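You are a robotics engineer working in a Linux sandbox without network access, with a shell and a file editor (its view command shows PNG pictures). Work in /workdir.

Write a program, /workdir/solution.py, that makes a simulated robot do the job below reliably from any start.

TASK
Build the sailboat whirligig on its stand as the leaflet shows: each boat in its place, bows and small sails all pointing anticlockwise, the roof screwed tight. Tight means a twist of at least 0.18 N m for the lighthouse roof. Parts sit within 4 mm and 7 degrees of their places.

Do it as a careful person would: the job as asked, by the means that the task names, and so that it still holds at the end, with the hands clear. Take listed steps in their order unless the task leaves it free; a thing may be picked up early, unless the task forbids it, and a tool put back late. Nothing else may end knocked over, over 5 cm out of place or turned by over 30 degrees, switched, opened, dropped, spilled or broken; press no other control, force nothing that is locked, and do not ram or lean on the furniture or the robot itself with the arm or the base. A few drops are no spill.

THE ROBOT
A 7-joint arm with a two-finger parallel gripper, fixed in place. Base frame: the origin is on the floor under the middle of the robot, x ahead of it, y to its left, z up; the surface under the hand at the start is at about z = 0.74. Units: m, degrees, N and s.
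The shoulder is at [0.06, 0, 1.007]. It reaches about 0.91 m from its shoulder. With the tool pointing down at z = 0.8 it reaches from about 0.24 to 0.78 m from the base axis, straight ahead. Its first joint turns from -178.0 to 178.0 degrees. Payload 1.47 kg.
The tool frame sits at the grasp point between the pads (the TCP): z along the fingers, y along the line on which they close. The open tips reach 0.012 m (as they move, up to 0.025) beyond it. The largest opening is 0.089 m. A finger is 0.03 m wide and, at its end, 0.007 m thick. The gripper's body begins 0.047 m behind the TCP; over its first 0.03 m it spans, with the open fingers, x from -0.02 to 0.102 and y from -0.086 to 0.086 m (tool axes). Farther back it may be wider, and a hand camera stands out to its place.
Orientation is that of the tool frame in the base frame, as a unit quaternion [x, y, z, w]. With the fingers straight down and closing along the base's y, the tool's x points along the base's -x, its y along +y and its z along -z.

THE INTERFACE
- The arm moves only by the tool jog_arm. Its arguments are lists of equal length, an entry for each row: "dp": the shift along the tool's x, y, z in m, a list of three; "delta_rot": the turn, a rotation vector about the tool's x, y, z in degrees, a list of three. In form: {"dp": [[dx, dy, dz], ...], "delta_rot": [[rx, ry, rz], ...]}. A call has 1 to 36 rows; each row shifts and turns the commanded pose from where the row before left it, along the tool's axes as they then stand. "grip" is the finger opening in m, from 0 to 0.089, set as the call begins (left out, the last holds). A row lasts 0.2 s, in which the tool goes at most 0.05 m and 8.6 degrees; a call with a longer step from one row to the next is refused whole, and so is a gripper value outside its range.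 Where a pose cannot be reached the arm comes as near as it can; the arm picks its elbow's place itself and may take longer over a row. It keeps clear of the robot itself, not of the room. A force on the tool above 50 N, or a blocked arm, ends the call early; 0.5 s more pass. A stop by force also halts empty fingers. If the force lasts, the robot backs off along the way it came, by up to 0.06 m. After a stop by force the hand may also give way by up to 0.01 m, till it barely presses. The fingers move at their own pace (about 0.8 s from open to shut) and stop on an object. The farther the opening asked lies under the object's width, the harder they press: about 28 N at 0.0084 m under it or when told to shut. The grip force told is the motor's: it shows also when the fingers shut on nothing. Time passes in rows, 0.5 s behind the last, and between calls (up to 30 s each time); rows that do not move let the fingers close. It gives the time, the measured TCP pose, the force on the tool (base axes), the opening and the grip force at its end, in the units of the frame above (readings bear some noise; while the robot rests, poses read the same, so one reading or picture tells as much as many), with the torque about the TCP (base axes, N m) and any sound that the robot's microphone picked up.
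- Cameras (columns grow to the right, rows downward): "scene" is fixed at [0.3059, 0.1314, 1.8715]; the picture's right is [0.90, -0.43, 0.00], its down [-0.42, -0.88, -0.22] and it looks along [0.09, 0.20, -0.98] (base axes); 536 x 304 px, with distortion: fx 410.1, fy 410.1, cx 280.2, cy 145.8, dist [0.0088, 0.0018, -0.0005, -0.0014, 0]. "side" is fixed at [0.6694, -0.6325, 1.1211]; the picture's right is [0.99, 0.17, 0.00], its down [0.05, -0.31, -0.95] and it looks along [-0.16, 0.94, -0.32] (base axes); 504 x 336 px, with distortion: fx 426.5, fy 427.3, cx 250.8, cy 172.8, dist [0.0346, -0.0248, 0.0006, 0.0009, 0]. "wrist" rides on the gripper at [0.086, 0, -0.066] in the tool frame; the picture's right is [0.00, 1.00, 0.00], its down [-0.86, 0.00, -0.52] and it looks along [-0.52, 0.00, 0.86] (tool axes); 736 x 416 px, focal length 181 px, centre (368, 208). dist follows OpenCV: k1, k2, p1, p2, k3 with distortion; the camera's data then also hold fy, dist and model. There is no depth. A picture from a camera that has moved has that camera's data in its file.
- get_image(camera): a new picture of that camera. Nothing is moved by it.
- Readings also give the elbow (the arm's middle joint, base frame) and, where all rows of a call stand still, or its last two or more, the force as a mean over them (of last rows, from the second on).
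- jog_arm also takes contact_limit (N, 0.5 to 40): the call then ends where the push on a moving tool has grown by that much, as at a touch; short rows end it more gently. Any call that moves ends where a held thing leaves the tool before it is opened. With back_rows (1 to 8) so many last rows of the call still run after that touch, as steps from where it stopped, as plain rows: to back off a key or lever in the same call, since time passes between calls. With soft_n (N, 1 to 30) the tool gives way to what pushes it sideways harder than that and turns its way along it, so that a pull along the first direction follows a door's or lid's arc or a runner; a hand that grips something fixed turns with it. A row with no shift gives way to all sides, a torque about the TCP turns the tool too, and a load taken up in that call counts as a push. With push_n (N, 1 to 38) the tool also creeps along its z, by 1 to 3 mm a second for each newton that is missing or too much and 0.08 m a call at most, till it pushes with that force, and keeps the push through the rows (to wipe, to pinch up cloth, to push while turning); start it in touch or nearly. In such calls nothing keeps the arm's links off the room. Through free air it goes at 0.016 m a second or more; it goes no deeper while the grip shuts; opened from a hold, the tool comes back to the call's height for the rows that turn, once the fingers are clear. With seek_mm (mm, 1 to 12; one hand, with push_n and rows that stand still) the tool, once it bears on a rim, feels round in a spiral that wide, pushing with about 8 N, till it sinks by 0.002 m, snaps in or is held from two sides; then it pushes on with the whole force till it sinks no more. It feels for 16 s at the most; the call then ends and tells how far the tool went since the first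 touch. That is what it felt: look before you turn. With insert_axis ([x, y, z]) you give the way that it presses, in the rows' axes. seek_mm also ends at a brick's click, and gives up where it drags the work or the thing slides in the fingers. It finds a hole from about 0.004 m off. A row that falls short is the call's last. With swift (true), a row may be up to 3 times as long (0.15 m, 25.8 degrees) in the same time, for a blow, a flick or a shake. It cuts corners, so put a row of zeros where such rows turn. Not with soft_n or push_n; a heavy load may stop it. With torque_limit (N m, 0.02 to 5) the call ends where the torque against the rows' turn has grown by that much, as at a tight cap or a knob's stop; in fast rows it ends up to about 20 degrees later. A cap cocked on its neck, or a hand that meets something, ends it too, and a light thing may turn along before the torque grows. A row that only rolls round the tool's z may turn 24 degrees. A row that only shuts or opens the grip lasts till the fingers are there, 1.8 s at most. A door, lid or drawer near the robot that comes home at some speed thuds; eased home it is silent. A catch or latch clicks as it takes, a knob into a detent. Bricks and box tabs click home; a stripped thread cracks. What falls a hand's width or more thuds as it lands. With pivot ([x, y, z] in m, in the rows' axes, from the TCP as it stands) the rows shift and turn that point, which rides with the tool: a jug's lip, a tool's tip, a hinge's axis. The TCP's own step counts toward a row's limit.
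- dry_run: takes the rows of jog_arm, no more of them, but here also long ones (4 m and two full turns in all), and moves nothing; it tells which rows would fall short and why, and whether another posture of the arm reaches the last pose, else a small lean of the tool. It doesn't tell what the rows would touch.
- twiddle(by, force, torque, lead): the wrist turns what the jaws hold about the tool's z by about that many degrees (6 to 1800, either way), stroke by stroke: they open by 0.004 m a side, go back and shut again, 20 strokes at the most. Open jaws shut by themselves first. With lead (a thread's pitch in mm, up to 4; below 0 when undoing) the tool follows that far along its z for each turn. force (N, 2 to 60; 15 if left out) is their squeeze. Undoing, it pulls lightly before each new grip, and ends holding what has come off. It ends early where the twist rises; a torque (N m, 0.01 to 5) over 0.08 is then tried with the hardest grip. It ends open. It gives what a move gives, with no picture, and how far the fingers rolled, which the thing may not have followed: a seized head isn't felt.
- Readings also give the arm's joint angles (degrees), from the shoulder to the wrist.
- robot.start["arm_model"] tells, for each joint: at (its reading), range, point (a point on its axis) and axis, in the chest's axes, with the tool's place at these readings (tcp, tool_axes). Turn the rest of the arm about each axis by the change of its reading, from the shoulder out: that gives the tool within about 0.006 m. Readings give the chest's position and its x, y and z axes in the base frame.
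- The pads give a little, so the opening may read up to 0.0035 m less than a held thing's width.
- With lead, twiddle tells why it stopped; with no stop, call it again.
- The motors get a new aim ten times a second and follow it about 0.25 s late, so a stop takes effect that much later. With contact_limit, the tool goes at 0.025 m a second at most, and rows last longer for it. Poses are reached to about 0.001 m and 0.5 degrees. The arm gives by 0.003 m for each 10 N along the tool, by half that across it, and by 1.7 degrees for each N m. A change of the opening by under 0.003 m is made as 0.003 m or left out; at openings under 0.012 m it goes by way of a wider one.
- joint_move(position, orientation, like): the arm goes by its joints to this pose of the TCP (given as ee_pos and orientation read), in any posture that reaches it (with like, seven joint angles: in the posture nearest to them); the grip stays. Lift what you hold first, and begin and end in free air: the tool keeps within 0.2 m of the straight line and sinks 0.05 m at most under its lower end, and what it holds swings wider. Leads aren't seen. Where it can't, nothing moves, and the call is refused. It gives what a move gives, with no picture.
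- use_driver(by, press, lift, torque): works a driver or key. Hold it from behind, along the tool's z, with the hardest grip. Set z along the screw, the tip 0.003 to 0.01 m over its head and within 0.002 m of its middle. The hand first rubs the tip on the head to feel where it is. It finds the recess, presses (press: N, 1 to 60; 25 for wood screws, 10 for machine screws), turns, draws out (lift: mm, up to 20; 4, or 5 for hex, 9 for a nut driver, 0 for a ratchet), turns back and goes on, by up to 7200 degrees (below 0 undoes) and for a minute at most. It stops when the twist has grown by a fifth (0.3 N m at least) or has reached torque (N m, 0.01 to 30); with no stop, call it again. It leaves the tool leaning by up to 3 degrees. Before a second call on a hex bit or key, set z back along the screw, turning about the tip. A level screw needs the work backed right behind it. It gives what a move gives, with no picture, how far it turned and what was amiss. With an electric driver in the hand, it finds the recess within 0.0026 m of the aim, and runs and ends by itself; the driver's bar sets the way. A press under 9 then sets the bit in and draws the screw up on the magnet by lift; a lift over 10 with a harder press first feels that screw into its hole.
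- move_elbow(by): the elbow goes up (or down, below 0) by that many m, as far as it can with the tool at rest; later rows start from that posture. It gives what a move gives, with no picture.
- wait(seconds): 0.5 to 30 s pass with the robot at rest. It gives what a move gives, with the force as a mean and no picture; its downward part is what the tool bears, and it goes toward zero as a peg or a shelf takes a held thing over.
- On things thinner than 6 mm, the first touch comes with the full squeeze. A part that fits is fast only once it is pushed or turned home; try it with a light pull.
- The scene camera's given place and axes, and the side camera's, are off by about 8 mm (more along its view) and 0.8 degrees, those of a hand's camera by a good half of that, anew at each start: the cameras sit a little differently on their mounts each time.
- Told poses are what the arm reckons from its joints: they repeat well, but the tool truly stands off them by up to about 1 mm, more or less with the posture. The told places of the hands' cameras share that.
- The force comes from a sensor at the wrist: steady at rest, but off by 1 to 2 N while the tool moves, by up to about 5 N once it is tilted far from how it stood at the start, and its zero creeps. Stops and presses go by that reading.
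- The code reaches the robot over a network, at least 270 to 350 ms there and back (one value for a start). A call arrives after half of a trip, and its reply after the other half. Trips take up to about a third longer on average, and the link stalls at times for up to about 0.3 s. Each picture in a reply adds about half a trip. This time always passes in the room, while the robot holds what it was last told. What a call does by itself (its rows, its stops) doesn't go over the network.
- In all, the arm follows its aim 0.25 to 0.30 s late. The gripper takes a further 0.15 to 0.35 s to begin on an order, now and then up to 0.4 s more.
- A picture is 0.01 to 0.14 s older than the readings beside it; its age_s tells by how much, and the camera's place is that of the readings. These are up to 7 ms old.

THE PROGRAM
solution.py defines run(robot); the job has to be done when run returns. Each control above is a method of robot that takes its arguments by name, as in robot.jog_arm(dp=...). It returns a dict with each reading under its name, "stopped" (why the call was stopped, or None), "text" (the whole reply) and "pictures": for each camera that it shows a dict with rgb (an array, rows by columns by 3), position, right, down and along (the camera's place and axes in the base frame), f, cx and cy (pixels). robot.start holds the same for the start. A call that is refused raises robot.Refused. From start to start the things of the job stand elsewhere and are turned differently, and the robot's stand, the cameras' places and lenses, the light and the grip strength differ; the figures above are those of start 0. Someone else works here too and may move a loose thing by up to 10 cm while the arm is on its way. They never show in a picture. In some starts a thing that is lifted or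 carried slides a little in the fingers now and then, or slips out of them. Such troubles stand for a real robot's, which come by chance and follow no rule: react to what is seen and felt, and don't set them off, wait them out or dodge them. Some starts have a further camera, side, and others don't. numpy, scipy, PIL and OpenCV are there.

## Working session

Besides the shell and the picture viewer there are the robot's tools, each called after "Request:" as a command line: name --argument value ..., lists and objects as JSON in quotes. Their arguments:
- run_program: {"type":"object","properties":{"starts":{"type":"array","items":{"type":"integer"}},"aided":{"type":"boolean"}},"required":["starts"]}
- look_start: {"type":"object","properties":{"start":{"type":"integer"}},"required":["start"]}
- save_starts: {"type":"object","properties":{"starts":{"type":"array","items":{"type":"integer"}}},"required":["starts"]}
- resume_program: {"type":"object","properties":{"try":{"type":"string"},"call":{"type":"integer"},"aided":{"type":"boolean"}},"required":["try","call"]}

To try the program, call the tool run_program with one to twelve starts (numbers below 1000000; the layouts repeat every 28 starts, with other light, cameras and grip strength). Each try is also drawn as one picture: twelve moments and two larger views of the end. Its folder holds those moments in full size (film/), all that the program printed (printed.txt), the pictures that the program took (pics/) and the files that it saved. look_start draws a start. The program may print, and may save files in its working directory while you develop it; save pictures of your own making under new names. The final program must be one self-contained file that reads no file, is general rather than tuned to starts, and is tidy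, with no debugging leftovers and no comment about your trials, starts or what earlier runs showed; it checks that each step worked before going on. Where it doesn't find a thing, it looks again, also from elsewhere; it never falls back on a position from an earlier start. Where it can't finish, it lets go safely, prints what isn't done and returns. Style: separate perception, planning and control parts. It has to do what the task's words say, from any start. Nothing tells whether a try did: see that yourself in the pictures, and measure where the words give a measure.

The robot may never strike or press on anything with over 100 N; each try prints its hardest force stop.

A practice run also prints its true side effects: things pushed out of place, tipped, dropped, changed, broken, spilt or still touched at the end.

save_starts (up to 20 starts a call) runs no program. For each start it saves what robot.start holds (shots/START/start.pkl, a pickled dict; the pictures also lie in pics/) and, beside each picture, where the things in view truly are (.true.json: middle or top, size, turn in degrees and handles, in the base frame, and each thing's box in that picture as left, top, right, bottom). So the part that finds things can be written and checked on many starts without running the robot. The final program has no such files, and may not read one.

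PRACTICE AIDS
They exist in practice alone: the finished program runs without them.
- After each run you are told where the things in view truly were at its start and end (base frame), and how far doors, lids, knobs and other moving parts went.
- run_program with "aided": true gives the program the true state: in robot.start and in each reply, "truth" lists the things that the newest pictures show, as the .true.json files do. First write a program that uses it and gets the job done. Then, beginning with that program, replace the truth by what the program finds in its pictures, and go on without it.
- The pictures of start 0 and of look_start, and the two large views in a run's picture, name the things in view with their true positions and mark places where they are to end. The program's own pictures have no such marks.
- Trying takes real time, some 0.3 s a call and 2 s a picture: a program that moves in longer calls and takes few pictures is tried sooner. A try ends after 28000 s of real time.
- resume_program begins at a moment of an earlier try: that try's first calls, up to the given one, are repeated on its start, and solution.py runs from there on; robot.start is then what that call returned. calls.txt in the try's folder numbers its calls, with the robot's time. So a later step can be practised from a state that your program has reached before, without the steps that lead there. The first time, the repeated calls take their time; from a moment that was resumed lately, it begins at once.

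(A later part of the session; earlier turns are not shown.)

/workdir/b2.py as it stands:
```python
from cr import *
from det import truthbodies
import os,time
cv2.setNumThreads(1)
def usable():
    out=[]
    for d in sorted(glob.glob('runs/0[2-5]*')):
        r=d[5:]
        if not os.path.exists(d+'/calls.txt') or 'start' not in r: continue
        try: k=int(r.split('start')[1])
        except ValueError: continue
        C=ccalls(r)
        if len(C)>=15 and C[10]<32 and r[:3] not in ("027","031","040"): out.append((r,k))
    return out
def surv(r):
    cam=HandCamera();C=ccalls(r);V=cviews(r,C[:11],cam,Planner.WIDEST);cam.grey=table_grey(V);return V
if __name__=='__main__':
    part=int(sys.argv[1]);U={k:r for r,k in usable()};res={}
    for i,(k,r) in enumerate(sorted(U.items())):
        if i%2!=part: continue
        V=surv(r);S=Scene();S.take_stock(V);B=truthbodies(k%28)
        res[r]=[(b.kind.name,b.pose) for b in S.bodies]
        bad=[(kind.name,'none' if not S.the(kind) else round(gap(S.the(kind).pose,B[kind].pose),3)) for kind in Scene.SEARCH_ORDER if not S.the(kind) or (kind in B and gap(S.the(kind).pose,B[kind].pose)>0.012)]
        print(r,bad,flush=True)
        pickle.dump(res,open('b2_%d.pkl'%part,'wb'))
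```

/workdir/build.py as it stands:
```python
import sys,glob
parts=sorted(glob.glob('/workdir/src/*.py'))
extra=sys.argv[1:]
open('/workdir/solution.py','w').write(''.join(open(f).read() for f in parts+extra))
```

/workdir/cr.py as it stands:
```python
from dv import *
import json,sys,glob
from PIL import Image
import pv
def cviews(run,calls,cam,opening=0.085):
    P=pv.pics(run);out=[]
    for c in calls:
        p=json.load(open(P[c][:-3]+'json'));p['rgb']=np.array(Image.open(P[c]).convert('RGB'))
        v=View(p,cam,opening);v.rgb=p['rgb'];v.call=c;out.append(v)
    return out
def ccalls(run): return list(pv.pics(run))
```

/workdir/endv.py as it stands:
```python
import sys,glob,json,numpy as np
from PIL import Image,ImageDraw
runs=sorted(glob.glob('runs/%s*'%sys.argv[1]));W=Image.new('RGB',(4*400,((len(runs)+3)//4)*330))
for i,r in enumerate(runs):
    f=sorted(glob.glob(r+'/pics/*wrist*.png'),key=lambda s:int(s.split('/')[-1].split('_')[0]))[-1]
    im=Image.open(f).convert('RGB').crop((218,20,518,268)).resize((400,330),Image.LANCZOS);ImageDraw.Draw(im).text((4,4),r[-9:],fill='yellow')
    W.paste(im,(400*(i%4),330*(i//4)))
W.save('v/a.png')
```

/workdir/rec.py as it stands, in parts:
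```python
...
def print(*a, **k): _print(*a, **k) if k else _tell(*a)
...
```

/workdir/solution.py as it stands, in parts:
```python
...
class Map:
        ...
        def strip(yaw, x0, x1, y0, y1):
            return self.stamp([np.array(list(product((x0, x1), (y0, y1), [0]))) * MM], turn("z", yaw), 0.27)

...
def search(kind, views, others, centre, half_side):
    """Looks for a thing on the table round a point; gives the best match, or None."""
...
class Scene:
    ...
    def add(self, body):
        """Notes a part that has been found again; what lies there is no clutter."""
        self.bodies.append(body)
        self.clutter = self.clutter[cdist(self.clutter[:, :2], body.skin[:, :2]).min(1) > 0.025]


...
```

```bash
cd /workdir && export OMP_NUM_THREADS=1 OPENBLAS_NUM_THREADS=1; python3 build.py; python3 - <<'EOF'
import ast,re,collections
s=open('solution.py').read();t=ast.parse(s)
names=set()
for n in ast.walk(t):
    if isinstance(n,(ast.FunctionDef,ast.ClassDef)): names.add(n.name)
    elif isinstance(n,ast.Name) and isinstance(n.ctx,ast.Store): names.add(n.id)
    elif isinstance(n,ast.Attribute) and isinstance(n.ctx,ast.Store): names.add(n.attr)
    elif isinstance(n,ast.alias): names.add(n.asname or n.name)
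    elif isinstance(n,ast.arg): names.add(n.arg)
print('once:',[n for n in names if len(re.findall(r'\b'+re.escape(n)+r'\b',s))<2])
print('long:',[i+1 for i,l in enumerate(s.split('\n')) if len(l)>120])
print([l.strip() for l in s.split('\n') if re.search(r'\b(truth|open\(|pickle|trial|debug|TODO|print\()',l)])
EOF
sleep 540; cat b2_?.out | grep -v "\[\]"; cat b2_?.out | wc -l
```

```text
once: ['run']
long: []
['trial, moved = score(turned, middles + 0.02 * steps[:, 3:])', 'better = trial < costs', 'costs[better], middles[better], rotations[better] = trial[better], moved[better], turned[better]', 'print(f"Trouble: {trouble}.")', 'print(f"Not done: {step}.")']
023_start26 [('lantern bead', np.float64(0.012))]
026_start30 [('stand', 'none'), ('teal arm', 'none'), ('red hull', 'none'), ('blue hull', 'none'), ('orange hull', 'none'), ('green hull', 'none'), ('white arm', np.float64(0.574)), ('leaflet', 'none'), ('brass disc', 'none'), ('gallery disc', 'none'), ('white tower piece', 'none'), ('roof', 'none'), ('lantern bead', 'none'), ('black tower piece', 'none')]
039_start76 [('stand', 'none'), ('teal arm', 'none'), ('red hull', np.float64(0.146)), ('white arm', 'none'), ('brass disc', 'none'), ('gallery disc', 'none'), ('white tower piece', 'none'), ('roof', 'none'), ('lantern bead', 'none'), ('black tower piece', 'none')]
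034_start71 [('white tower piece', np.float64(0.014))]
54
```

```bash
cd /workdir && for i in $(seq 112); do pgrep -f "b2.py" >/dev/null || break; sleep 5; done; cat b2_?.out | grep -v "\[\]"; cat b2_?.out | wc -l
```

```text
023_start26 [('lantern bead', np.float64(0.012))]
026_start30 [('stand', 'none'), ('teal arm', 'none'), ('red hull', 'none'), ('blue hull', 'none'), ('orange hull', 'none'), ('green hull', 'none'), ('white arm', np.float64(0.574)), ('leaflet', 'none'), ('brass disc', 'none'), ('gallery disc', 'none'), ('white tower piece', 'none'), ('roof', 'none'), ('lantern bead', 'none'), ('black tower piece', 'none')]
039_start76 [('stand', 'none'), ('teal arm', 'none'), ('red hull', np.float64(0.146)), ('white arm', 'none'), ('brass disc', 'none'), ('gallery disc', 'none'), ('white tower piece', 'none'), ('roof', 'none'), ('lantern bead', 'none'), ('black tower piece', 'none')]
047_start84 [('orange hull', 'none')]
047_start90 [('orange hull', 'none')]
041_start1002 [('orange hull', 'none')]
051_start1024 [('black tower piece', 'none')]
034_start71 [('white tower piece', np.float64(0.014))]
99
```

```bash
cd /workdir && for r in 026_start30 039_start76 051_start1024; do echo $r gets $(grep -c get_image runs/$r/calls.txt) pics $(ls runs/$r/pics/*_wrist.png | wc -l); head -c 200 runs/$r/trace.txt 2>/dev/null | head -2; done; python3 build.py rec.py; tail -5 solution.py | cut -c1-150
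```

```text
026_start30 gets 142 pics 24
 430 1252.3   . joint_move None [ 69 -28   3 128 -41  66  81] 0.044 [0.3055, 0.3403, 1.1304]
 432 1256.3  sight sail True [ 0.2 -0.4  0. ] [-0. -0. -0.] 0.89 0.88
039_start76 gets 301 pics 149
 493 1530.8   . twiddle the twist at the wrist rose to the torque asked for [37 26  5 87 -2 68 19] 0.0597 [0.5049, 0.3964, 0.9428]
 498 1537.9  sight stand True [-0.7 -0.2  0. ] [0.  0.  0.2] 0.81 0.6051_start1024 gets 174 pics 175
    t0 = _time.time()
    try: _run(_Robot(robot))
    except Exception: _say(_tb.format_exc()); _print(_tb.format_exc()[-120:])
    _LOG.append(dict(call=_N[0], **_snap())); _pk.dump(_LOG, open('log.pkl', 'wb')); _say('END cpu %.0f real %.0f' % (_time.process_time(), _time.time
_trace(Scene, 'move_held', lambda s, a, r, B: _say(' swing', _d(np.eye(4), a[0])) if tilt_of(a[0]) > 0.1 else (_tell if abs(a[0][2, 3]) > 2 * MM else 
```

Request:
run_program --starts '[1024,1029]' --aided true

```text
start 1024: the program ran to its end; ended at 1239 s after 469 calls; force stops 0; side effects: none; picture: runs/052_start1024/film.png
truly, at the start (base frame, m): whirligig stand middle [0.397, -0.059, 0.834], turned -90.0 degrees; brass bearing disc middle [0.525, -0.451, 0.744], turned -32.0 degrees; teal cross arm middle [0.513, 0.083, 0.756], turned -174.0 degrees; white cross arm middle [0.477, 0.204, 0.756], turned 7.0 degrees; red boat hull middle [0.329, -0.303, 0.752], turned 64.0 degrees; wooden sail middle [0.322, 0.311, 0.81], turned -84.0 degrees; blue boat hull middle [0.369, -0.461, 0.752], turned -107.0 degrees; wooden sail middle [0.391, 0.318, 0.81], turned -84.0 degrees; orange boat hull middle [0.653, -0.187, 0.752], turned -175.0 degrees; wooden sail middle [0.461, 0.325, 0.81], turned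 -84.0 degrees; green boat hull middle [0.528, -0.565, 0.752], turned 166.0 degrees; wooden sail middle [0.531, 0.332, 0.81], turned -84.0 degrees; white tower piece middle [0.678, -0.342, 0.762], turned -1.0 degrees; black tower piece middle [0.768, -0.462, 0.757], turned -50.0 degrees; gallery disc middle [0.464, -0.218, 0.744], turned 3.0 degrees; lantern bead middle [0.434, -0.586, 0.751], turned -21.0 degrees
truly, at the end (base frame, m): whirligig stand middle [0.397, -0.059, 0.834], turned -90.0 degrees; brass bearing disc middle [0.397, -0.059, 0.784], turned -4.0 degrees; teal cross arm middle [0.398, -0.059, 0.804], turned -153.0 degrees; white cross arm middle [0.398, -0.059, 0.804], turned -65.0 degrees; red boat hull middle [0.502, 0.006, 0.813], turned 117.0 degrees; wooden sail middle [0.333, 0.046, 0.875], turned -154.0 degrees; blue boat hull middle [0.336, 0.047, 0.813], turned -155.0 degrees; wooden sail middle [0.501, 0.008, 0.875], turned 117.0 degrees; orange boat hull middle [0.294, -0.124, 0.813], turned -63.0 degrees; wooden sail middle [0.296, -0.126, 0.875], turned -63.0 degrees; green boat hull middle [0.46, -0.165, 0.813], turned 26.0 degrees; wooden sail middle [0.463, -0.164, 0.875], turned 27.0 degrees; white tower piece middle [0.397, -0.059, 0.828], turned 32.0 degrees; black tower piece middle [0.398, -0.059, 0.868], turned 7.0 degrees; gallery disc middle [0.397, -0.059, 0.89], turned 60.0 degrees; lantern bead middle [0.397, -0.059, 0.906], turned 35.0 degrees
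  40 MOVED brass bearing disc [ 0.525 -0.451  0.744] [ 0.587 -0.468  0.744] -32.0 -37.0 0
 394  held True [-3.1 -0.   0.1] [-0. -2. -0.] free [3.2 0.3 0.5] [-0.2  2.3 -0. ] 0.78 [ 27 -34 -14 143 -10  80  -7]

start 1029: the program ran to its end; ended at 1249 s after 499 calls; force stops 0; side effects: none; picture: runs/052_start1029/film.png
truly, at the start (base frame, m): whirligig stand middle [0.38, 0.442, 0.834], turned 125.0 degrees; brass bearing disc middle [0.82, 0.322, 0.744], turned -152.0 degrees; teal cross arm middle [0.241, 0.763, 0.756], turned 132.0 degrees; white cross arm middle [0.283, 0.312, 0.756], turned -31.0 degrees; red boat hull middle [0.407, 0.087, 0.752], turned -152.0 degrees; wooden sail middle [0.065, 0.491, 0.81], turned -63.0 degrees; blue boat hull middle [0.512, -0.011, 0.752], turned -11.0 degrees; wooden sail middle [0.127, 0.522, 0.81], turned -63.0 degrees; orange boat hull middle [0.475, 0.312, 0.752], turned 23.0 degrees; wooden sail middle [0.19, 0.554, 0.81], turned -63.0 degrees; green boat hull middle [0.577, 0.119, 0.752], turned 169.0 degrees; wooden sail middle [0.252, 0.586, 0.81], turned -63.0 degrees; white tower piece middle [0.71, 0.153, 0.762], turned 29.0 degrees; black tower piece middle [0.61, 0.41, 0.757], turned -82.0 degrees; gallery disc middle [0.686, 0.344, 0.744], turned 175.0 degrees; lantern bead middle [0.547, 0.236, 0.751], turned -99.0 degrees
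truly, at the end (base frame, m): whirligig stand middle [0.38, 0.442, 0.834], turned 125.0 degrees; brass bearing disc middle [0.38, 0.443, 0.784], turned -76.0 degrees; teal cross arm middle [0.38, 0.443, 0.804], turned 89.0 degrees; white cross arm middle [0.38, 0.443, 0.804], turned -1.0 degrees; red boat hull middle [0.371, 0.566, 0.813], turned 178.0 degrees; wooden sail middle [0.258, 0.43, 0.875], turned -91.0 degrees; blue boat hull middle [0.258, 0.433, 0.813], turned -91.0 degrees; wooden sail middle [0.368, 0.566, 0.875], turned 177.0 degrees; orange boat hull middle [0.39, 0.321, 0.813], turned -1.0 degrees; wooden sail middle [0.393, 0.321, 0.875], turned -2.0 degrees; green boat hull middle [0.502, 0.453, 0.813], turned 89.0 degrees; wooden sail middle [0.503, 0.456, 0.875], turned 89.0 degrees; white tower piece middle [0.381, 0.442, 0.828], turned 67.0 degrees; black tower piece middle [0.38, 0.442, 0.868], turned -54.0 degrees; gallery disc middle [0.38, 0.442, 0.89], turned -156.0 degrees; lantern bead middle [0.381, 0.442, 0.906], turned -71.0 degrees
 325 MOVED blue boat hull [ 0.512 -0.011  0.752] [ 0.6   -0.047  0.752] -11.0 -5.0 0
```

```bash
cd /workdir && python3 build.py && cp -r src src_v9 && cp solution.py solution_v9.txt && tail -6 solution.py && grep -c "_Robot\|pickle" solution.py
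```

```text
def run(robot):
    builder = Builder(robot)
    builder.build()
    for step in builder.open_steps():
        print(f"Not done: {step}.")
0
```

Request:
run_program --starts '[1031,1032,1033,1034,1035,1036,1037,1038,1039,1040]'

```text
start 1031: the program ran to its end; ended at 16712 s after 3576 calls; force stops 0; side effects: wg sail3 on the floor; picture: runs/053_start1031/film.png
truly, at the start (base frame, m): whirligig stand middle [0.511, 0.471, 0.834], turned -149.0 degrees; brass bearing disc middle [0.303, 0.532, 0.744], turned -81.0 degrees; teal cross arm middle [0.229, 0.404, 0.756], turned 111.0 degrees; white cross arm middle [0.107, 0.62, 0.756], turned -130.0 degrees; red boat hull middle [0.371, 0.17, 0.752], turned -85.0 degrees; wooden sail middle [-0.052, 0.596, 0.81], turned -40.0 degrees; blue boat hull middle [0.491, 0.093, 0.752], turned 32.0 degrees; wooden sail middle [-0.006, 0.649, 0.81], turned -40.0 degrees; orange boat hull middle [0.633, 0.137, 0.752], turned 140.0 degrees; wooden sail middle [0.039, 0.702, 0.81], turned -40.0 degrees; green boat hull middle [0.565, 0.279, 0.752], turned -147.0 degrees; wooden sail middle [0.085, 0.756, 0.81], turned -40.0 degrees; white tower piece middle [0.659, 0.365, 0.762], turned 39.0 degrees; black tower piece middle [0.483, 0.208, 0.757], turned -82.0 degrees; gallery disc middle [0.582, 0.036, 0.744], turned -173.0 degrees; lantern bead middle [0.507, -0.035, 0.751], turned -56.0 degrees
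truly, at the end (base frame, m): whirligig stand middle [0.511, 0.471, 0.834], turned -149.0 degrees; brass bearing disc middle [0.512, 0.47, 0.784], turned -98.0 degrees; teal cross arm middle [0.512, 0.471, 0.804], turned 81.0 degrees; white cross arm middle [0.512, 0.471, 0.804], turned 170.0 degrees; red boat hull middle [0.521, 0.593, 0.813], turned 170.0 degrees; wooden sail middle [0.635, 0.463, 0.875], turned 80.0 degrees; blue boat hull middle [0.389, 0.481, 0.813], turned -100.0 degrees; wooden sail middle [0.505, 0.35, 0.875], turned -9.0 degrees; orange boat hull middle [0.503, 0.35, 0.813], turned -9.0 degrees; wooden sail middle [0.389, 0.478, 0.875], turned -101.0 degrees; green boat hull middle [0.634, 0.461, 0.813], turned 80.0 degrees; wooden sail middle [0.465, -0.322, 0.002], turned -158.0 degrees; white tower piece middle [0.511, 0.471, 0.828], turned 63.0 degrees; black tower piece middle [0.511, 0.471, 0.868], turned -146.0 degrees; gallery disc middle [0.511, 0.471, 0.89], turned -149.0 degrees; lantern bead middle [0.511, 0.471, 0.906], turned 10.0 degrees
Trouble: stopped in row 27: the held thing left the tool; the commanded pose is now the measured one.
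Trouble: stopped in row 6: the held thing left the tool; the commanded pose is now the measured one.
Trouble: the black tower piece isn't where it was.
Trouble: the jaws didn't shut well on the green hull.
Trouble: the jaws didn't shut well on the green hull.
Trouble: the sail can't be fitted the way it is held.
Trouble: stopped in row 7: the arm was blocked (arm near the robot's body); the commanded pose is now the measured one.
Trouble: a sail is nowhere to be seen.
Trouble: stopped in row 2: the arm was blocked (arm near the robot's body); the commanded pose is now the measured one.
Trouble: a sail is nowhere to be seen.
Trouble: stopped in row 8: the arm was blocked (arm near the robot's body); the commanded pose is now the measured one.
Trouble: stopped in row 18: the arm was blocked (arm near the robot's body); the commanded pose is now the measured one.
Trouble: stopped in row 13: the arm was blocked (arm near the robot's body); the commanded pose is now the measured one.
Trouble: a sail is nowhere to be seen.
Trouble: stopped in row 21: the arm was blocked (arm near the robot's body); the commanded pose is now the measured one.
Trouble: stopped in row 18: the arm was blocked (arm near the robot's body); the commanded pose is now the measured one.
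Trouble: a sail is nowhere to be seen.
Trouble: stopped in row 13: the arm was blocked (arm near the robot's body); the commanded pose is now the measured one.
Trouble: stopped in row 22: the arm was blocked (arm near the robot's body); the commanded pose is now the measured one.
Not done: sail on the red hull.

start 1032: the program ran to its end; ended at 1395 s after 509 calls; force stops 0; side effects: none; picture: runs/053_start1032/film.png
truly, at the start (base frame, m): whirligig stand middle [0.386, -0.047, 0.834], turned -24.0 degrees; brass bearing disc middle [0.522, -0.344, 0.744], turned 49.0 degrees; teal cross arm middle [0.698, 0.008, 0.756], turned 83.0 degrees; white cross arm middle [0.485, 0.144, 0.756], turned -163.0 degrees; red boat hull middle [0.331, -0.222, 0.752], turned -41.0 degrees; wooden sail middle [0.344, 0.28, 0.81], turned -91.0 degrees; blue boat hull middle [0.397, -0.485, 0.752], turned 72.0 degrees; wooden sail middle [0.414, 0.279, 0.81], turned -91.0 degrees; orange boat hull middle [0.431, -0.311, 0.752], turned -95.0 degrees; wooden sail middle [0.484, 0.277, 0.81], turned -91.0 degrees; green boat hull middle [0.712, -0.376, 0.752], turned 73.0 degrees; wooden sail middle [0.554, 0.276, 0.81], turned -91.0 degrees; white tower piece middle [0.557, -0.177, 0.762], turned 135.0 degrees; black tower piece middle [0.692, -0.206, 0.757], turned 126.0 degrees; gallery disc middle [0.305, -0.49, 0.744], turned 32.0 degrees; lantern bead middle [0.687, -0.479, 0.751], turned -45.0 degrees
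truly, at the end (base frame, m): whirligig stand middle [0.387, -0.047, 0.834], turned -25.0 degrees; brass bearing disc middle [0.386, -0.047, 0.784], turned 60.0 degrees; teal cross arm middle [0.386, -0.047, 0.804], turned 21.0 degrees; white cross arm middle [0.386, -0.047, 0.804], turned 111.0 degrees; red boat hull middle [0.496, 0.008, 0.813], turned 111.0 degrees; wooden sail middle [0.33, 0.062, 0.875], turned -158.0 degrees; blue boat hull middle [0.332, 0.063, 0.813], turned -159.0 degrees; wooden sail middle [0.495, 0.01, 0.875], turned 111.0 degrees; orange boat hull middle [0.277, -0.101, 0.813], turned -68.0 degrees; wooden sail middle [0.278, -0.103, 0.875], turned -69.0 degrees; green boat hull middle [0.44, -0.157, 0.813], turned 21.0 degrees; wooden sail middle [0.443, -0.156, 0.875], turned 21.0 degrees; white tower piece middle [0.387, -0.047, 0.828], turned 142.0 degrees; black tower piece middle [0.387, -0.047, 0.868], turned 132.0 degrees; gallery disc middle [0.387, -0.047, 0.89], turned 83.0 degrees; lantern bead middle [0.387, -0.047, 0.906], turned -23.0 degrees
Trouble: stopped in row 5: the held thing left the tool; the commanded pose is now the measured one.
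Trouble: stopped in row 28: the held thing left the tool; the commanded pose is now the measured one.

start 1033: the program ran to its end; ended at 1093 s after 394 calls; force stops 0; side effects: none; picture: runs/053_start1033/film.png
truly, at the start (base frame, m): whirligig stand middle [0.527, 0.106, 0.834], turned -128.0 degrees; brass bearing disc middle [0.491, -0.253, 0.744], turned 126.0 degrees; teal cross arm middle [0.528, 0.31, 0.756], turned 10.0 degrees; white cross arm middle [0.512, 0.405, 0.756], turned 1.0 degrees; red boat hull middle [0.377, 0.068, 0.752], turned -73.0 degrees; wooden sail middle [0.436, 0.56, 0.81], turned -111.0 degrees; blue boat hull middle [0.556, -0.384, 0.752], turned -156.0 degrees; wooden sail middle [0.501, 0.535, 0.81], turned -111.0 degrees; orange boat hull middle [0.363, -0.071, 0.752], turned 82.0 degrees; wooden sail middle [0.567, 0.51, 0.81], turned -111.0 degrees; green boat hull middle [0.314, -0.271, 0.752], turned -94.0 degrees; wooden sail middle [0.632, 0.486, 0.81], turned -111.0 degrees; white tower piece middle [0.395, -0.266, 0.762], turned -77.0 degrees; black tower piece middle [0.457, -0.031, 0.757], turned 73.0 degrees; gallery disc middle [0.565, -0.037, 0.744], turned 169.0 degrees; lantern bead middle [0.74, -0.213, 0.751], turned 72.0 degrees
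truly, at the end (base frame, m): whirligig stand middle [0.527, 0.106, 0.834], turned -128.0 degrees; brass bearing disc middle [0.527, 0.106, 0.784], turned 170.0 degrees; teal cross arm middle [0.527, 0.106, 0.804], turned 52.0 degrees; white cross arm middle [0.527, 0.106, 0.804], turned -37.0 degrees; red boat hull middle [0.593, 0.209, 0.813], turned 142.0 degrees; wooden sail middle [0.591, 0.211, 0.875], turned 142.0 degrees; blue boat hull middle [0.422, 0.17, 0.813], turned -127.0 degrees; wooden sail middle [0.463, 0.001, 0.875], turned -38.0 degrees; orange boat hull middle [0.461, 0.003, 0.813], turned -38.0 degrees; wooden sail middle [0.634, 0.044, 0.875], turned 53.0 degrees; green boat hull middle [0.632, 0.042, 0.813], turned 53.0 degrees; wooden sail middle [0.421, 0.168, 0.875], turned -127.0 degrees; white tower piece middle [0.527, 0.106, 0.828], turned -29.0 degrees; black tower piece middle [0.527, 0.106, 0.868], turned 80.0 degrees; gallery disc middle [0.528, 0.106, 0.89], turned 161.0 degrees; lantern bead middle [0.528, 0.106, 0.906], turned 94.0 degrees

start 1034: the program ran to its end; ended at 1181 s after 441 calls; force stops 0; side effects: none; picture: runs/053_start1034/film.png
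truly, at the start (base frame, m): whirligig stand middle [0.665, 0.142, 0.834], turned 10.0 degrees; brass bearing disc middle [0.613, -0.028, 0.744], turned 159.0 degrees; teal cross arm middle [0.481, 0.275, 0.756], turned 1.0 degrees; white cross arm middle [0.585, 0.333, 0.756], turned 2.0 degrees; red boat hull middle [0.42, -0.284, 0.752], turned -119.0 degrees; wooden sail middle [0.412, 0.454, 0.81], turned -81.0 degrees; blue boat hull middle [0.545, -0.137, 0.752], turned -153.0 degrees; wooden sail middle [0.481, 0.466, 0.81], turned -81.0 degrees; orange boat hull middle [0.395, -0.143, 0.752], turned 72.0 degrees; wooden sail middle [0.55, 0.477, 0.81], turned -81.0 degrees; green boat hull middle [0.689, -0.292, 0.752], turned 11.0 degrees; wooden sail middle [0.619, 0.489, 0.81], turned -81.0 degrees; white tower piece middle [0.513, 0.084, 0.762], turned 105.0 degrees; black tower piece middle [0.739, -0.2, 0.757], turned 33.0 degrees; gallery disc middle [0.406, 0.103, 0.744], turned 52.0 degrees; lantern bead middle [0.56, -0.43, 0.751], turned 174.0 degrees
truly, at the end (base frame, m): whirligig stand middle [0.664, 0.142, 0.834], turned 10.0 degrees; brass bearing disc middle [0.664, 0.141, 0.784], turned 175.0 degrees; teal cross arm middle [0.665, 0.142, 0.804], turned 38.0 degrees; white cross arm middle [0.665, 0.142, 0.804], turned -50.0 degrees; red boat hull middle [0.753, 0.226, 0.813], turned 129.0 degrees; wooden sail middle [0.579, 0.055, 0.875], turned -52.0 degrees; blue boat hull middle [0.578, 0.229, 0.813], turned -141.0 degrees; wooden sail middle [0.754, 0.058, 0.875], turned 39.0 degrees; orange boat hull middle [0.577, 0.057, 0.813], turned -52.0 degrees; wooden sail middle [0.576, 0.227, 0.875], turned -141.0 degrees; green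 boat hull middle [0.752, 0.056, 0.813], turned 40.0 degrees; wooden sail middle [0.752, 0.227, 0.875], turned 129.0 degrees; white tower piece middle [0.664, 0.142, 0.828], turned 98.0 degrees; black tower piece middle [0.664, 0.141, 0.868], turned 57.0 degrees; gallery disc middle [0.664, 0.141, 0.89], turned 45.0 degrees; lantern bead middle [0.664, 0.142, 0.906], turned -133.0 degrees

start 1035: the program ran to its end; ended at 1420 s after 506 calls; force stops 0; side effects: none; picture: runs/053_start1035/film.png
truly, at the start (base frame, m): whirligig stand middle [0.363, 0.38, 0.834], turned -43.0 degrees; brass bearing disc middle [0.515, 0.312, 0.744], turned -89.0 degrees; teal cross arm middle [0.194, 0.56, 0.756], turned 50.0 degrees; white cross arm middle [0.311, 0.528, 0.756], turned 29.0 degrees; red boat hull middle [0.281, 0.253, 0.752], turned 176.0 degrees; wooden sail middle [0.033, 0.568, 0.81], turned -34.0 degrees; blue boat hull middle [0.564, 0.063, 0.752], turned -123.0 degrees; wooden sail middle [0.073, 0.626, 0.81], turned -34.0 degrees; orange boat hull middle [0.502, 0.198, 0.752], turned 145.0 degrees; wooden sail middle [0.112, 0.684, 0.81], turned -34.0 degrees; green boat hull middle [0.385, 0.153, 0.752], turned 180.0 degrees; wooden sail middle [0.152, 0.741, 0.81], turned -34.0 degrees; white tower piece middle [0.513, 0.446, 0.762], turned 34.0 degrees; black tower piece middle [0.781, 0.347, 0.757], turned 21.0 degrees; gallery disc middle [0.769, 0.227, 0.744], turned -173.0 degrees; lantern bead middle [0.685, 0.18, 0.751], turned 14.0 degrees
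truly, at the end (base frame, m): whirligig stand middle [0.267, 0.369, 0.834], turned -45.0 degrees; brass bearing disc middle [0.267, 0.369, 0.784], turned -65.0 degrees; teal cross arm middle [0.267, 0.369, 0.804], turned 64.0 degrees; white cross arm middle [0.267, 0.369, 0.804], turned -25.0 degrees; red boat hull middle [0.309, 0.484, 0.813], turned 154.0 degrees; wooden sail middle [0.307, 0.485, 0.875], turned 154.0 degrees; blue boat hull middle [0.15, 0.41, 0.813], turned -115.0 degrees; wooden sail middle [0.226, 0.253, 0.875], turned -26.0 degrees; orange boat hull middle [0.224, 0.254, 0.813], turned -25.0 degrees; wooden sail middle [0.383, 0.329, 0.875], turned 65.0 degrees; green boat hull middle [0.381, 0.328, 0.813], turned 65.0 degrees; wooden sail middle [0.149, 0.407, 0.875], turned -115.0 degrees; white tower piece middle [0.266, 0.369, 0.828], turned 53.0 degrees; black tower piece middle [0.267, 0.369, 0.868], turned 40.0 degrees; gallery disc middle [0.267, 0.37, 0.89], turned -125.0 degrees; lantern bead middle [0.267, 0.369, 0.906], turned 63.0 degrees
Trouble: the stand isn't where it was.

start 1036: the program ran to its end; ended at 1163 s after 415 calls; force stops 0; side effects: none; picture: runs/053_start1036/film.png
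truly, at the start (base frame, m): whirligig stand middle [0.353, 0.349, 0.834], turned 103.0 degrees; brass bearing disc middle [0.769, 0.212, 0.744], turned 129.0 degrees; teal cross arm middle [0.339, 0.521, 0.756], turned -134.0 degrees; white cross arm middle [0.261, 0.567, 0.756], turned 45.0 degrees; red boat hull middle [0.709, -0.058, 0.752], turned 119.0 degrees; wooden sail middle [0.108, 0.525, 0.81], turned -31.0 degrees; blue boat hull middle [0.629, 0.05, 0.752], turned -75.0 degrees; wooden sail middle [0.144, 0.585, 0.81], turned -31.0 degrees; orange boat hull middle [0.474, 0.256, 0.752], turned -135.0 degrees; wooden sail middle [0.18, 0.645, 0.81], turned -31.0 degrees; green boat hull middle [0.456, 0.134, 0.752], turned 34.0 degrees; wooden sail middle [0.217, 0.705, 0.81], turned -31.0 degrees; white tower piece middle [0.566, 0.195, 0.762], turned -94.0 degrees; black tower piece middle [0.857, 0.093, 0.757], turned 14.0 degrees; gallery disc middle [0.537, 0.107, 0.744], turned -138.0 degrees; lantern bead middle [0.673, 0.164, 0.751], turned 123.0 degrees
truly, at the end (base frame, m): whirligig stand middle [0.353, 0.348, 0.834], turned 102.0 degrees; brass bearing disc middle [0.353, 0.348, 0.784], turned 158.0 degrees; teal cross arm middle [0.353, 0.348, 0.804], turned -116.0 degrees; white cross arm middle [0.353, 0.348, 0.804], turned -26.0 degrees; red boat hull middle [0.397, 0.462, 0.813], turned 153.0 degrees; wooden sail middle [0.395, 0.464, 0.875], turned 154.0 degrees; blue boat hull middle [0.239, 0.392, 0.813], turned -117.0 degrees; wooden sail middle [0.468, 0.305, 0.875], turned 64.0 degrees; orange boat hull middle [0.309, 0.233, 0.813], turned -27.0 degrees; wooden sail middle [0.311, 0.232, 0.875], turned -27.0 degrees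; green boat hull middle [0.467, 0.304, 0.813], turned 64.0 degrees; wooden sail middle [0.238, 0.389, 0.875], turned -117.0 degrees; white tower piece middle [0.353, 0.349, 0.828], turned -56.0 degrees; black tower piece middle [0.354, 0.349, 0.868], turned 46.0 degrees; gallery disc middle [0.354, 0.349, 0.89], turned -104.0 degrees; lantern bead middle [0.353, 0.349, 0.906], turned 156.0 degrees

start 1037: the program ran to its end; ended at 1387 s after 483 calls; force stops 0; side effects: none; picture: runs/053_start1037/film.png
truly, at the start (base frame, m): whirligig stand middle [0.544, -0.059, 0.834], turned 86.0 degrees; brass bearing disc middle [0.504, -0.231, 0.744], turned -25.0 degrees; teal cross arm middle [0.55, 0.095, 0.756], turned -176.0 degrees; white cross arm middle [0.469, 0.224, 0.756], turned 165.0 degrees; red boat hull middle [0.362, -0.232, 0.752], turned -11.0 degrees; wooden sail middle [0.394, 0.341, 0.81], turned -79.0 degrees; blue boat hull middle [0.404, -0.337, 0.752], turned 91.0 degrees; wooden sail middle [0.463, 0.355, 0.81], turned -79.0 degrees; orange boat hull middle [0.38, 0.02, 0.752], turned 10.0 degrees; wooden sail middle [0.531, 0.369, 0.81], turned -79.0 degrees; green boat hull middle [0.621, -0.504, 0.752], turned -151.0 degrees; wooden sail middle [0.6, 0.383, 0.81], turned -79.0 degrees; white tower piece middle [0.713, -0.349, 0.762], turned -132.0 degrees; black tower piece middle [0.586, -0.372, 0.757], turned -81.0 degrees; gallery disc middle [0.624, -0.235, 0.744], turned 140.0 degrees; lantern bead middle [0.405, -0.503, 0.751], turned -43.0 degrees
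truly, at the end (base frame, m): whirligig stand middle [0.544, -0.059, 0.834], turned 86.0 degrees; brass bearing disc middle [0.544, -0.059, 0.784], turned 7.0 degrees; teal cross arm middle [0.544, -0.058, 0.804], turned 130.0 degrees; white cross arm middle [0.544, -0.058, 0.804], turned -141.0 degrees; red boat hull middle [0.631, -0.145, 0.813], turned 40.0 degrees; wooden sail middle [0.631, 0.031, 0.875], turned 129.0 degrees; blue boat hull middle [0.632, 0.029, 0.813], turned 129.0 degrees; wooden sail middle [0.456, 0.027, 0.875], turned -140.0 degrees; orange boat hull middle [0.457, 0.029, 0.813], turned -140.0 degrees; wooden sail middle [0.458, -0.145, 0.875], turned -50.0 degrees; green boat hull middle [0.457, -0.143, 0.813], turned -51.0 degrees; wooden sail middle [0.633, -0.143, 0.875], turned 40.0 degrees; white tower piece middle [0.544, -0.059, 0.828], turned -107.0 degrees; black tower piece middle [0.544, -0.059, 0.868], turned -53.0 degrees; gallery disc middle [0.544, -0.059, 0.89], turned -179.0 degrees; lantern bead middle [0.544, -0.058, 0.906], turned 9.0 degrees
Trouble: stopped in row 3: the held thing left the tool; the commanded pose is now the measured one.
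Trouble: the jaws didn't shut well on the black tower piece.

start 1038: the program ran to its end; ended at 1463 s after 536 calls; force stops 0; side effects: none; picture: runs/053_start1038/film.png
truly, at the start (base frame, m): whirligig stand middle [0.594, -0.017, 0.834], turned 18.0 degrees; brass bearing disc middle [0.514, -0.618, 0.744], turned 89.0 degrees; teal cross arm middle [0.52, 0.098, 0.756], turned 0.0 degrees; white cross arm middle [0.529, 0.151, 0.756], turned 0.0 degrees; red boat hull middle [0.386, -0.256, 0.752], turned 91.0 degrees; wooden sail middle [0.424, 0.272, 0.81], turned -78.0 degrees; blue boat hull middle [0.409, -0.598, 0.752], turned 49.0 degrees; wooden sail middle [0.493, 0.286, 0.81], turned -78.0 degrees; orange boat hull middle [0.449, -0.46, 0.752], turned -158.0 degrees; wooden sail middle [0.561, 0.301, 0.81], turned -78.0 degrees; green boat hull middle [0.592, -0.326, 0.752], turned 122.0 degrees; wooden sail middle [0.629, 0.316, 0.81], turned -78.0 degrees; white tower piece middle [0.609, -0.483, 0.762], turned -53.0 degrees; black tower piece middle [0.759, -0.304, 0.757], turned 56.0 degrees; gallery disc middle [0.54, -0.165, 0.744], turned -169.0 degrees; lantern bead middle [0.318, -0.359, 0.751], turned 27.0 degrees
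truly, at the end (base frame, m): whirligig stand middle [0.594, -0.016, 0.834], turned 18.0 degrees; brass bearing disc middle [0.594, -0.017, 0.784], turned 120.0 degrees; teal cross arm middle [0.594, -0.016, 0.804], turned 22.0 degrees; white cross arm middle [0.594, -0.016, 0.804], turned -67.0 degrees; red boat hull middle [0.703, 0.04, 0.813], turned 113.0 degrees; wooden sail middle [0.532, 0.092, 0.875], turned -157.0 degrees; blue boat hull middle [0.535, 0.093, 0.813], turned -158.0 degrees; wooden sail middle [0.702, 0.043, 0.875], turned 113.0 degrees; orange boat hull middle [0.485, -0.072, 0.813], turned -67.0 degrees; wooden sail middle [0.654, -0.124, 0.875], turned 24.0 degrees; green boat hull middle [0.651, -0.124, 0.813], turned 23.0 degrees; wooden sail middle [0.486, -0.074, 0.875], turned -67.0 degrees; white tower piece middle [0.594, -0.016, 0.828], turned -17.0 degrees; black tower piece middle [0.594, -0.016, 0.868], turned 3.0 degrees; gallery disc middle [0.593, -0.016, 0.89], turned -161.0 degrees; lantern bead middle [0.593, -0.016, 0.906], turned 69.0 degrees
Trouble: stopped in row 6: the held thing left the tool; the commanded pose is now the measured one.

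start 1039: the program ran to its end; ended at 1501 s after 550 calls; force stops 0; side effects: none; picture: runs/053_start1039/film.png
truly, at the start (base frame, m): whirligig stand middle [0.556, 0.018, 0.834], turned -37.0 degrees; brass bearing disc middle [0.328, -0.031, 0.744], turned 64.0 degrees; teal cross arm middle [0.463, 0.157, 0.756], turned 4.0 degrees; white cross arm middle [0.47, 0.225, 0.756], turned 0.0 degrees; red boat hull middle [0.368, -0.4, 0.752], turned -132.0 degrees; wooden sail middle [0.317, 0.322, 0.81], turned -95.0 degrees; blue boat hull middle [0.471, -0.519, 0.752], turned -162.0 degrees; wooden sail middle [0.387, 0.316, 0.81], turned -95.0 degrees; orange boat hull middle [0.446, -0.297, 0.752], turned 177.0 degrees; wooden sail middle [0.456, 0.311, 0.81], turned -95.0 degrees; green boat hull middle [0.608, -0.136, 0.752], turned -18.0 degrees; wooden sail middle [0.526, 0.305, 0.81], turned -95.0 degrees; white tower piece middle [0.629, -0.28, 0.762], turned -144.0 degrees; black tower piece middle [0.708, -0.523, 0.757], turned 114.0 degrees; gallery disc middle [0.349, -0.224, 0.744], turned -161.0 degrees; lantern bead middle [0.607, -0.422, 0.751], turned -106.0 degrees
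truly, at the end (base frame, m): whirligig stand middle [0.601, 0.057, 0.834], turned -38.0 degrees; brass bearing disc middle [0.602, 0.057, 0.784], turned 54.0 degrees; teal cross arm middle [0.601, 0.057, 0.804], turned 36.0 degrees; white cross arm middle [0.601, 0.057, 0.804], turned -54.0 degrees; red boat hull middle [0.693, 0.139, 0.813], turned 126.0 degrees; wooden sail middle [0.518, 0.147, 0.875], turned -143.0 degrees; blue boat hull middle [0.52, 0.148, 0.813], turned -143.0 degrees; wooden sail middle [0.692, 0.141, 0.875], turned 126.0 degrees; orange boat hull middle [0.51, -0.025, 0.813], turned -54.0 degrees; wooden sail middle [0.512, -0.027, 0.875], turned -53.0 degrees; green boat hull middle [0.683, -0.034, 0.813], turned 37.0 degrees; wooden sail middle [0.685, -0.033, 0.875], turned 37.0 degrees; white tower piece middle [0.601, 0.057, 0.828], turned -110.0 degrees; black tower piece middle [0.601, 0.057, 0.868], turned -164.0 degrees; gallery disc middle [0.601, 0.057, 0.89], turned -119.0 degrees; lantern bead middle [0.602, 0.058, 0.906], turned -54.0 degrees
Trouble: the stand isn't where it was.
Trouble: stopped in row 5: the held thing left the tool; the commanded pose is now the measured one.
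Trouble: stopped in row 12: the held thing left the tool; the commanded pose is now the measured one.

start 1040: the program ran to its end; ended at 1491 s after 538 calls; force stops 0; side effects: none; picture: runs/053_start1040/film.png
truly, at the start (base frame, m): whirligig stand middle [0.366, 0.091, 0.834], turned 45.0 degrees; brass bearing disc middle [0.528, 0.01, 0.744], turned -68.0 degrees; teal cross arm middle [0.47, 0.21, 0.756], turned 0.0 degrees; white cross arm middle [0.623, 0.262, 0.756], turned 3.0 degrees; red boat hull middle [0.454, -0.356, 0.752], turned -94.0 degrees; wooden sail middle [0.419, 0.449, 0.81], turned -113.0 degrees; blue boat hull middle [0.418, -0.508, 0.752], turned -37.0 degrees; wooden sail middle [0.483, 0.421, 0.81], turned -113.0 degrees; orange boat hull middle [0.368, -0.215, 0.752], turned 69.0 degrees; wooden sail middle [0.547, 0.394, 0.81], turned -113.0 degrees; green boat hull middle [0.618, -0.506, 0.752], turned 114.0 degrees; wooden sail middle [0.611, 0.366, 0.81], turned -113.0 degrees; white tower piece middle [0.583, -0.168, 0.762], turned -67.0 degrees; black tower piece middle [0.463, -0.248, 0.757], turned -156.0 degrees; gallery disc middle [0.68, -0.233, 0.744], turned 18.0 degrees; lantern bead middle [0.385, -0.318, 0.751], turned 123.0 degrees
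truly, at the end (base frame, m): whirligig stand middle [0.366, 0.091, 0.834], turned 45.0 degrees; brass bearing disc middle [0.366, 0.091, 0.784], turned -54.0 degrees; teal cross arm middle [0.366, 0.091, 0.804], turned 47.0 degrees; white cross arm middle [0.367, 0.091, 0.804], turned -42.0 degrees; red boat hull middle [0.441, 0.187, 0.813], turned 137.0 degrees; wooden sail middle [0.439, 0.19, 0.875], turned 136.0 degrees; blue boat hull middle [0.269, 0.165, 0.813], turned -132.0 degrees; wooden sail middle [0.293, -0.007, 0.875], turned -44.0 degrees; orange boat hull middle [0.291, -0.005, 0.813], turned -44.0 degrees; wooden sail middle [0.466, 0.02, 0.875], turned 47.0 degrees; green boat hull middle [0.465, 0.018, 0.813], turned 47.0 degrees; wooden sail middle [0.268, 0.163, 0.875], turned -132.0 degrees; white tower piece middle [0.367, 0.091, 0.828], turned -41.0 degrees; black tower piece middle [0.366, 0.091, 0.868], turned -109.0 degrees; gallery disc middle [0.366, 0.091, 0.89], turned 49.0 degrees; lantern bead middle [0.367, 0.091, 0.906], turned -176.0 degrees
Trouble: the sail can't be fitted the way it is held.
Trouble: the sail can't be fitted the way it is held.
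```

```bash
cd /workdir; cmp solution.py solution_v9.txt && echo same; timeout 20 python3 endv.py 053 2>&1 | tail -2; grep -c "Not done" runs/053_*/printed.txt
```

```text
same
runs/053_start1031/printed.txt:1
runs/053_start1032/printed.txt:0
runs/053_start1033/printed.txt:0
runs/053_start1034/printed.txt:0
runs/053_start1035/printed.txt:0
runs/053_start1036/printed.txt:0
runs/053_start1037/printed.txt:0
runs/053_start1038/printed.txt:0
runs/053_start1039/printed.txt:0
runs/053_start1040/printed.txt:0
```

View /workdir/v/a.png

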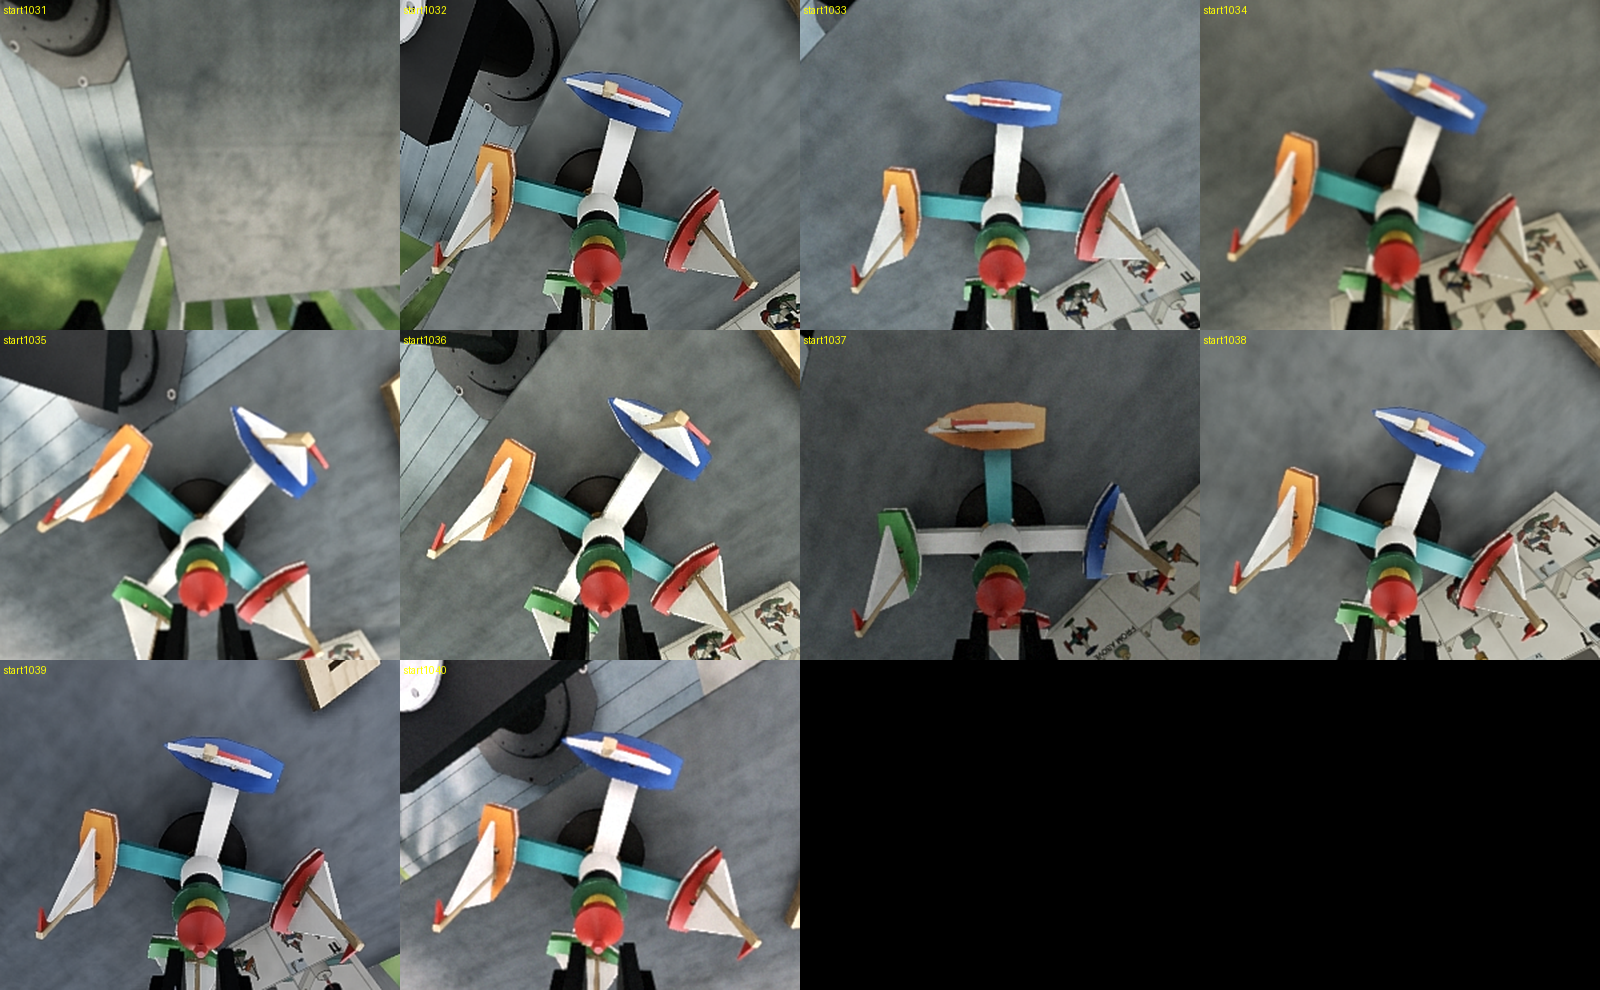

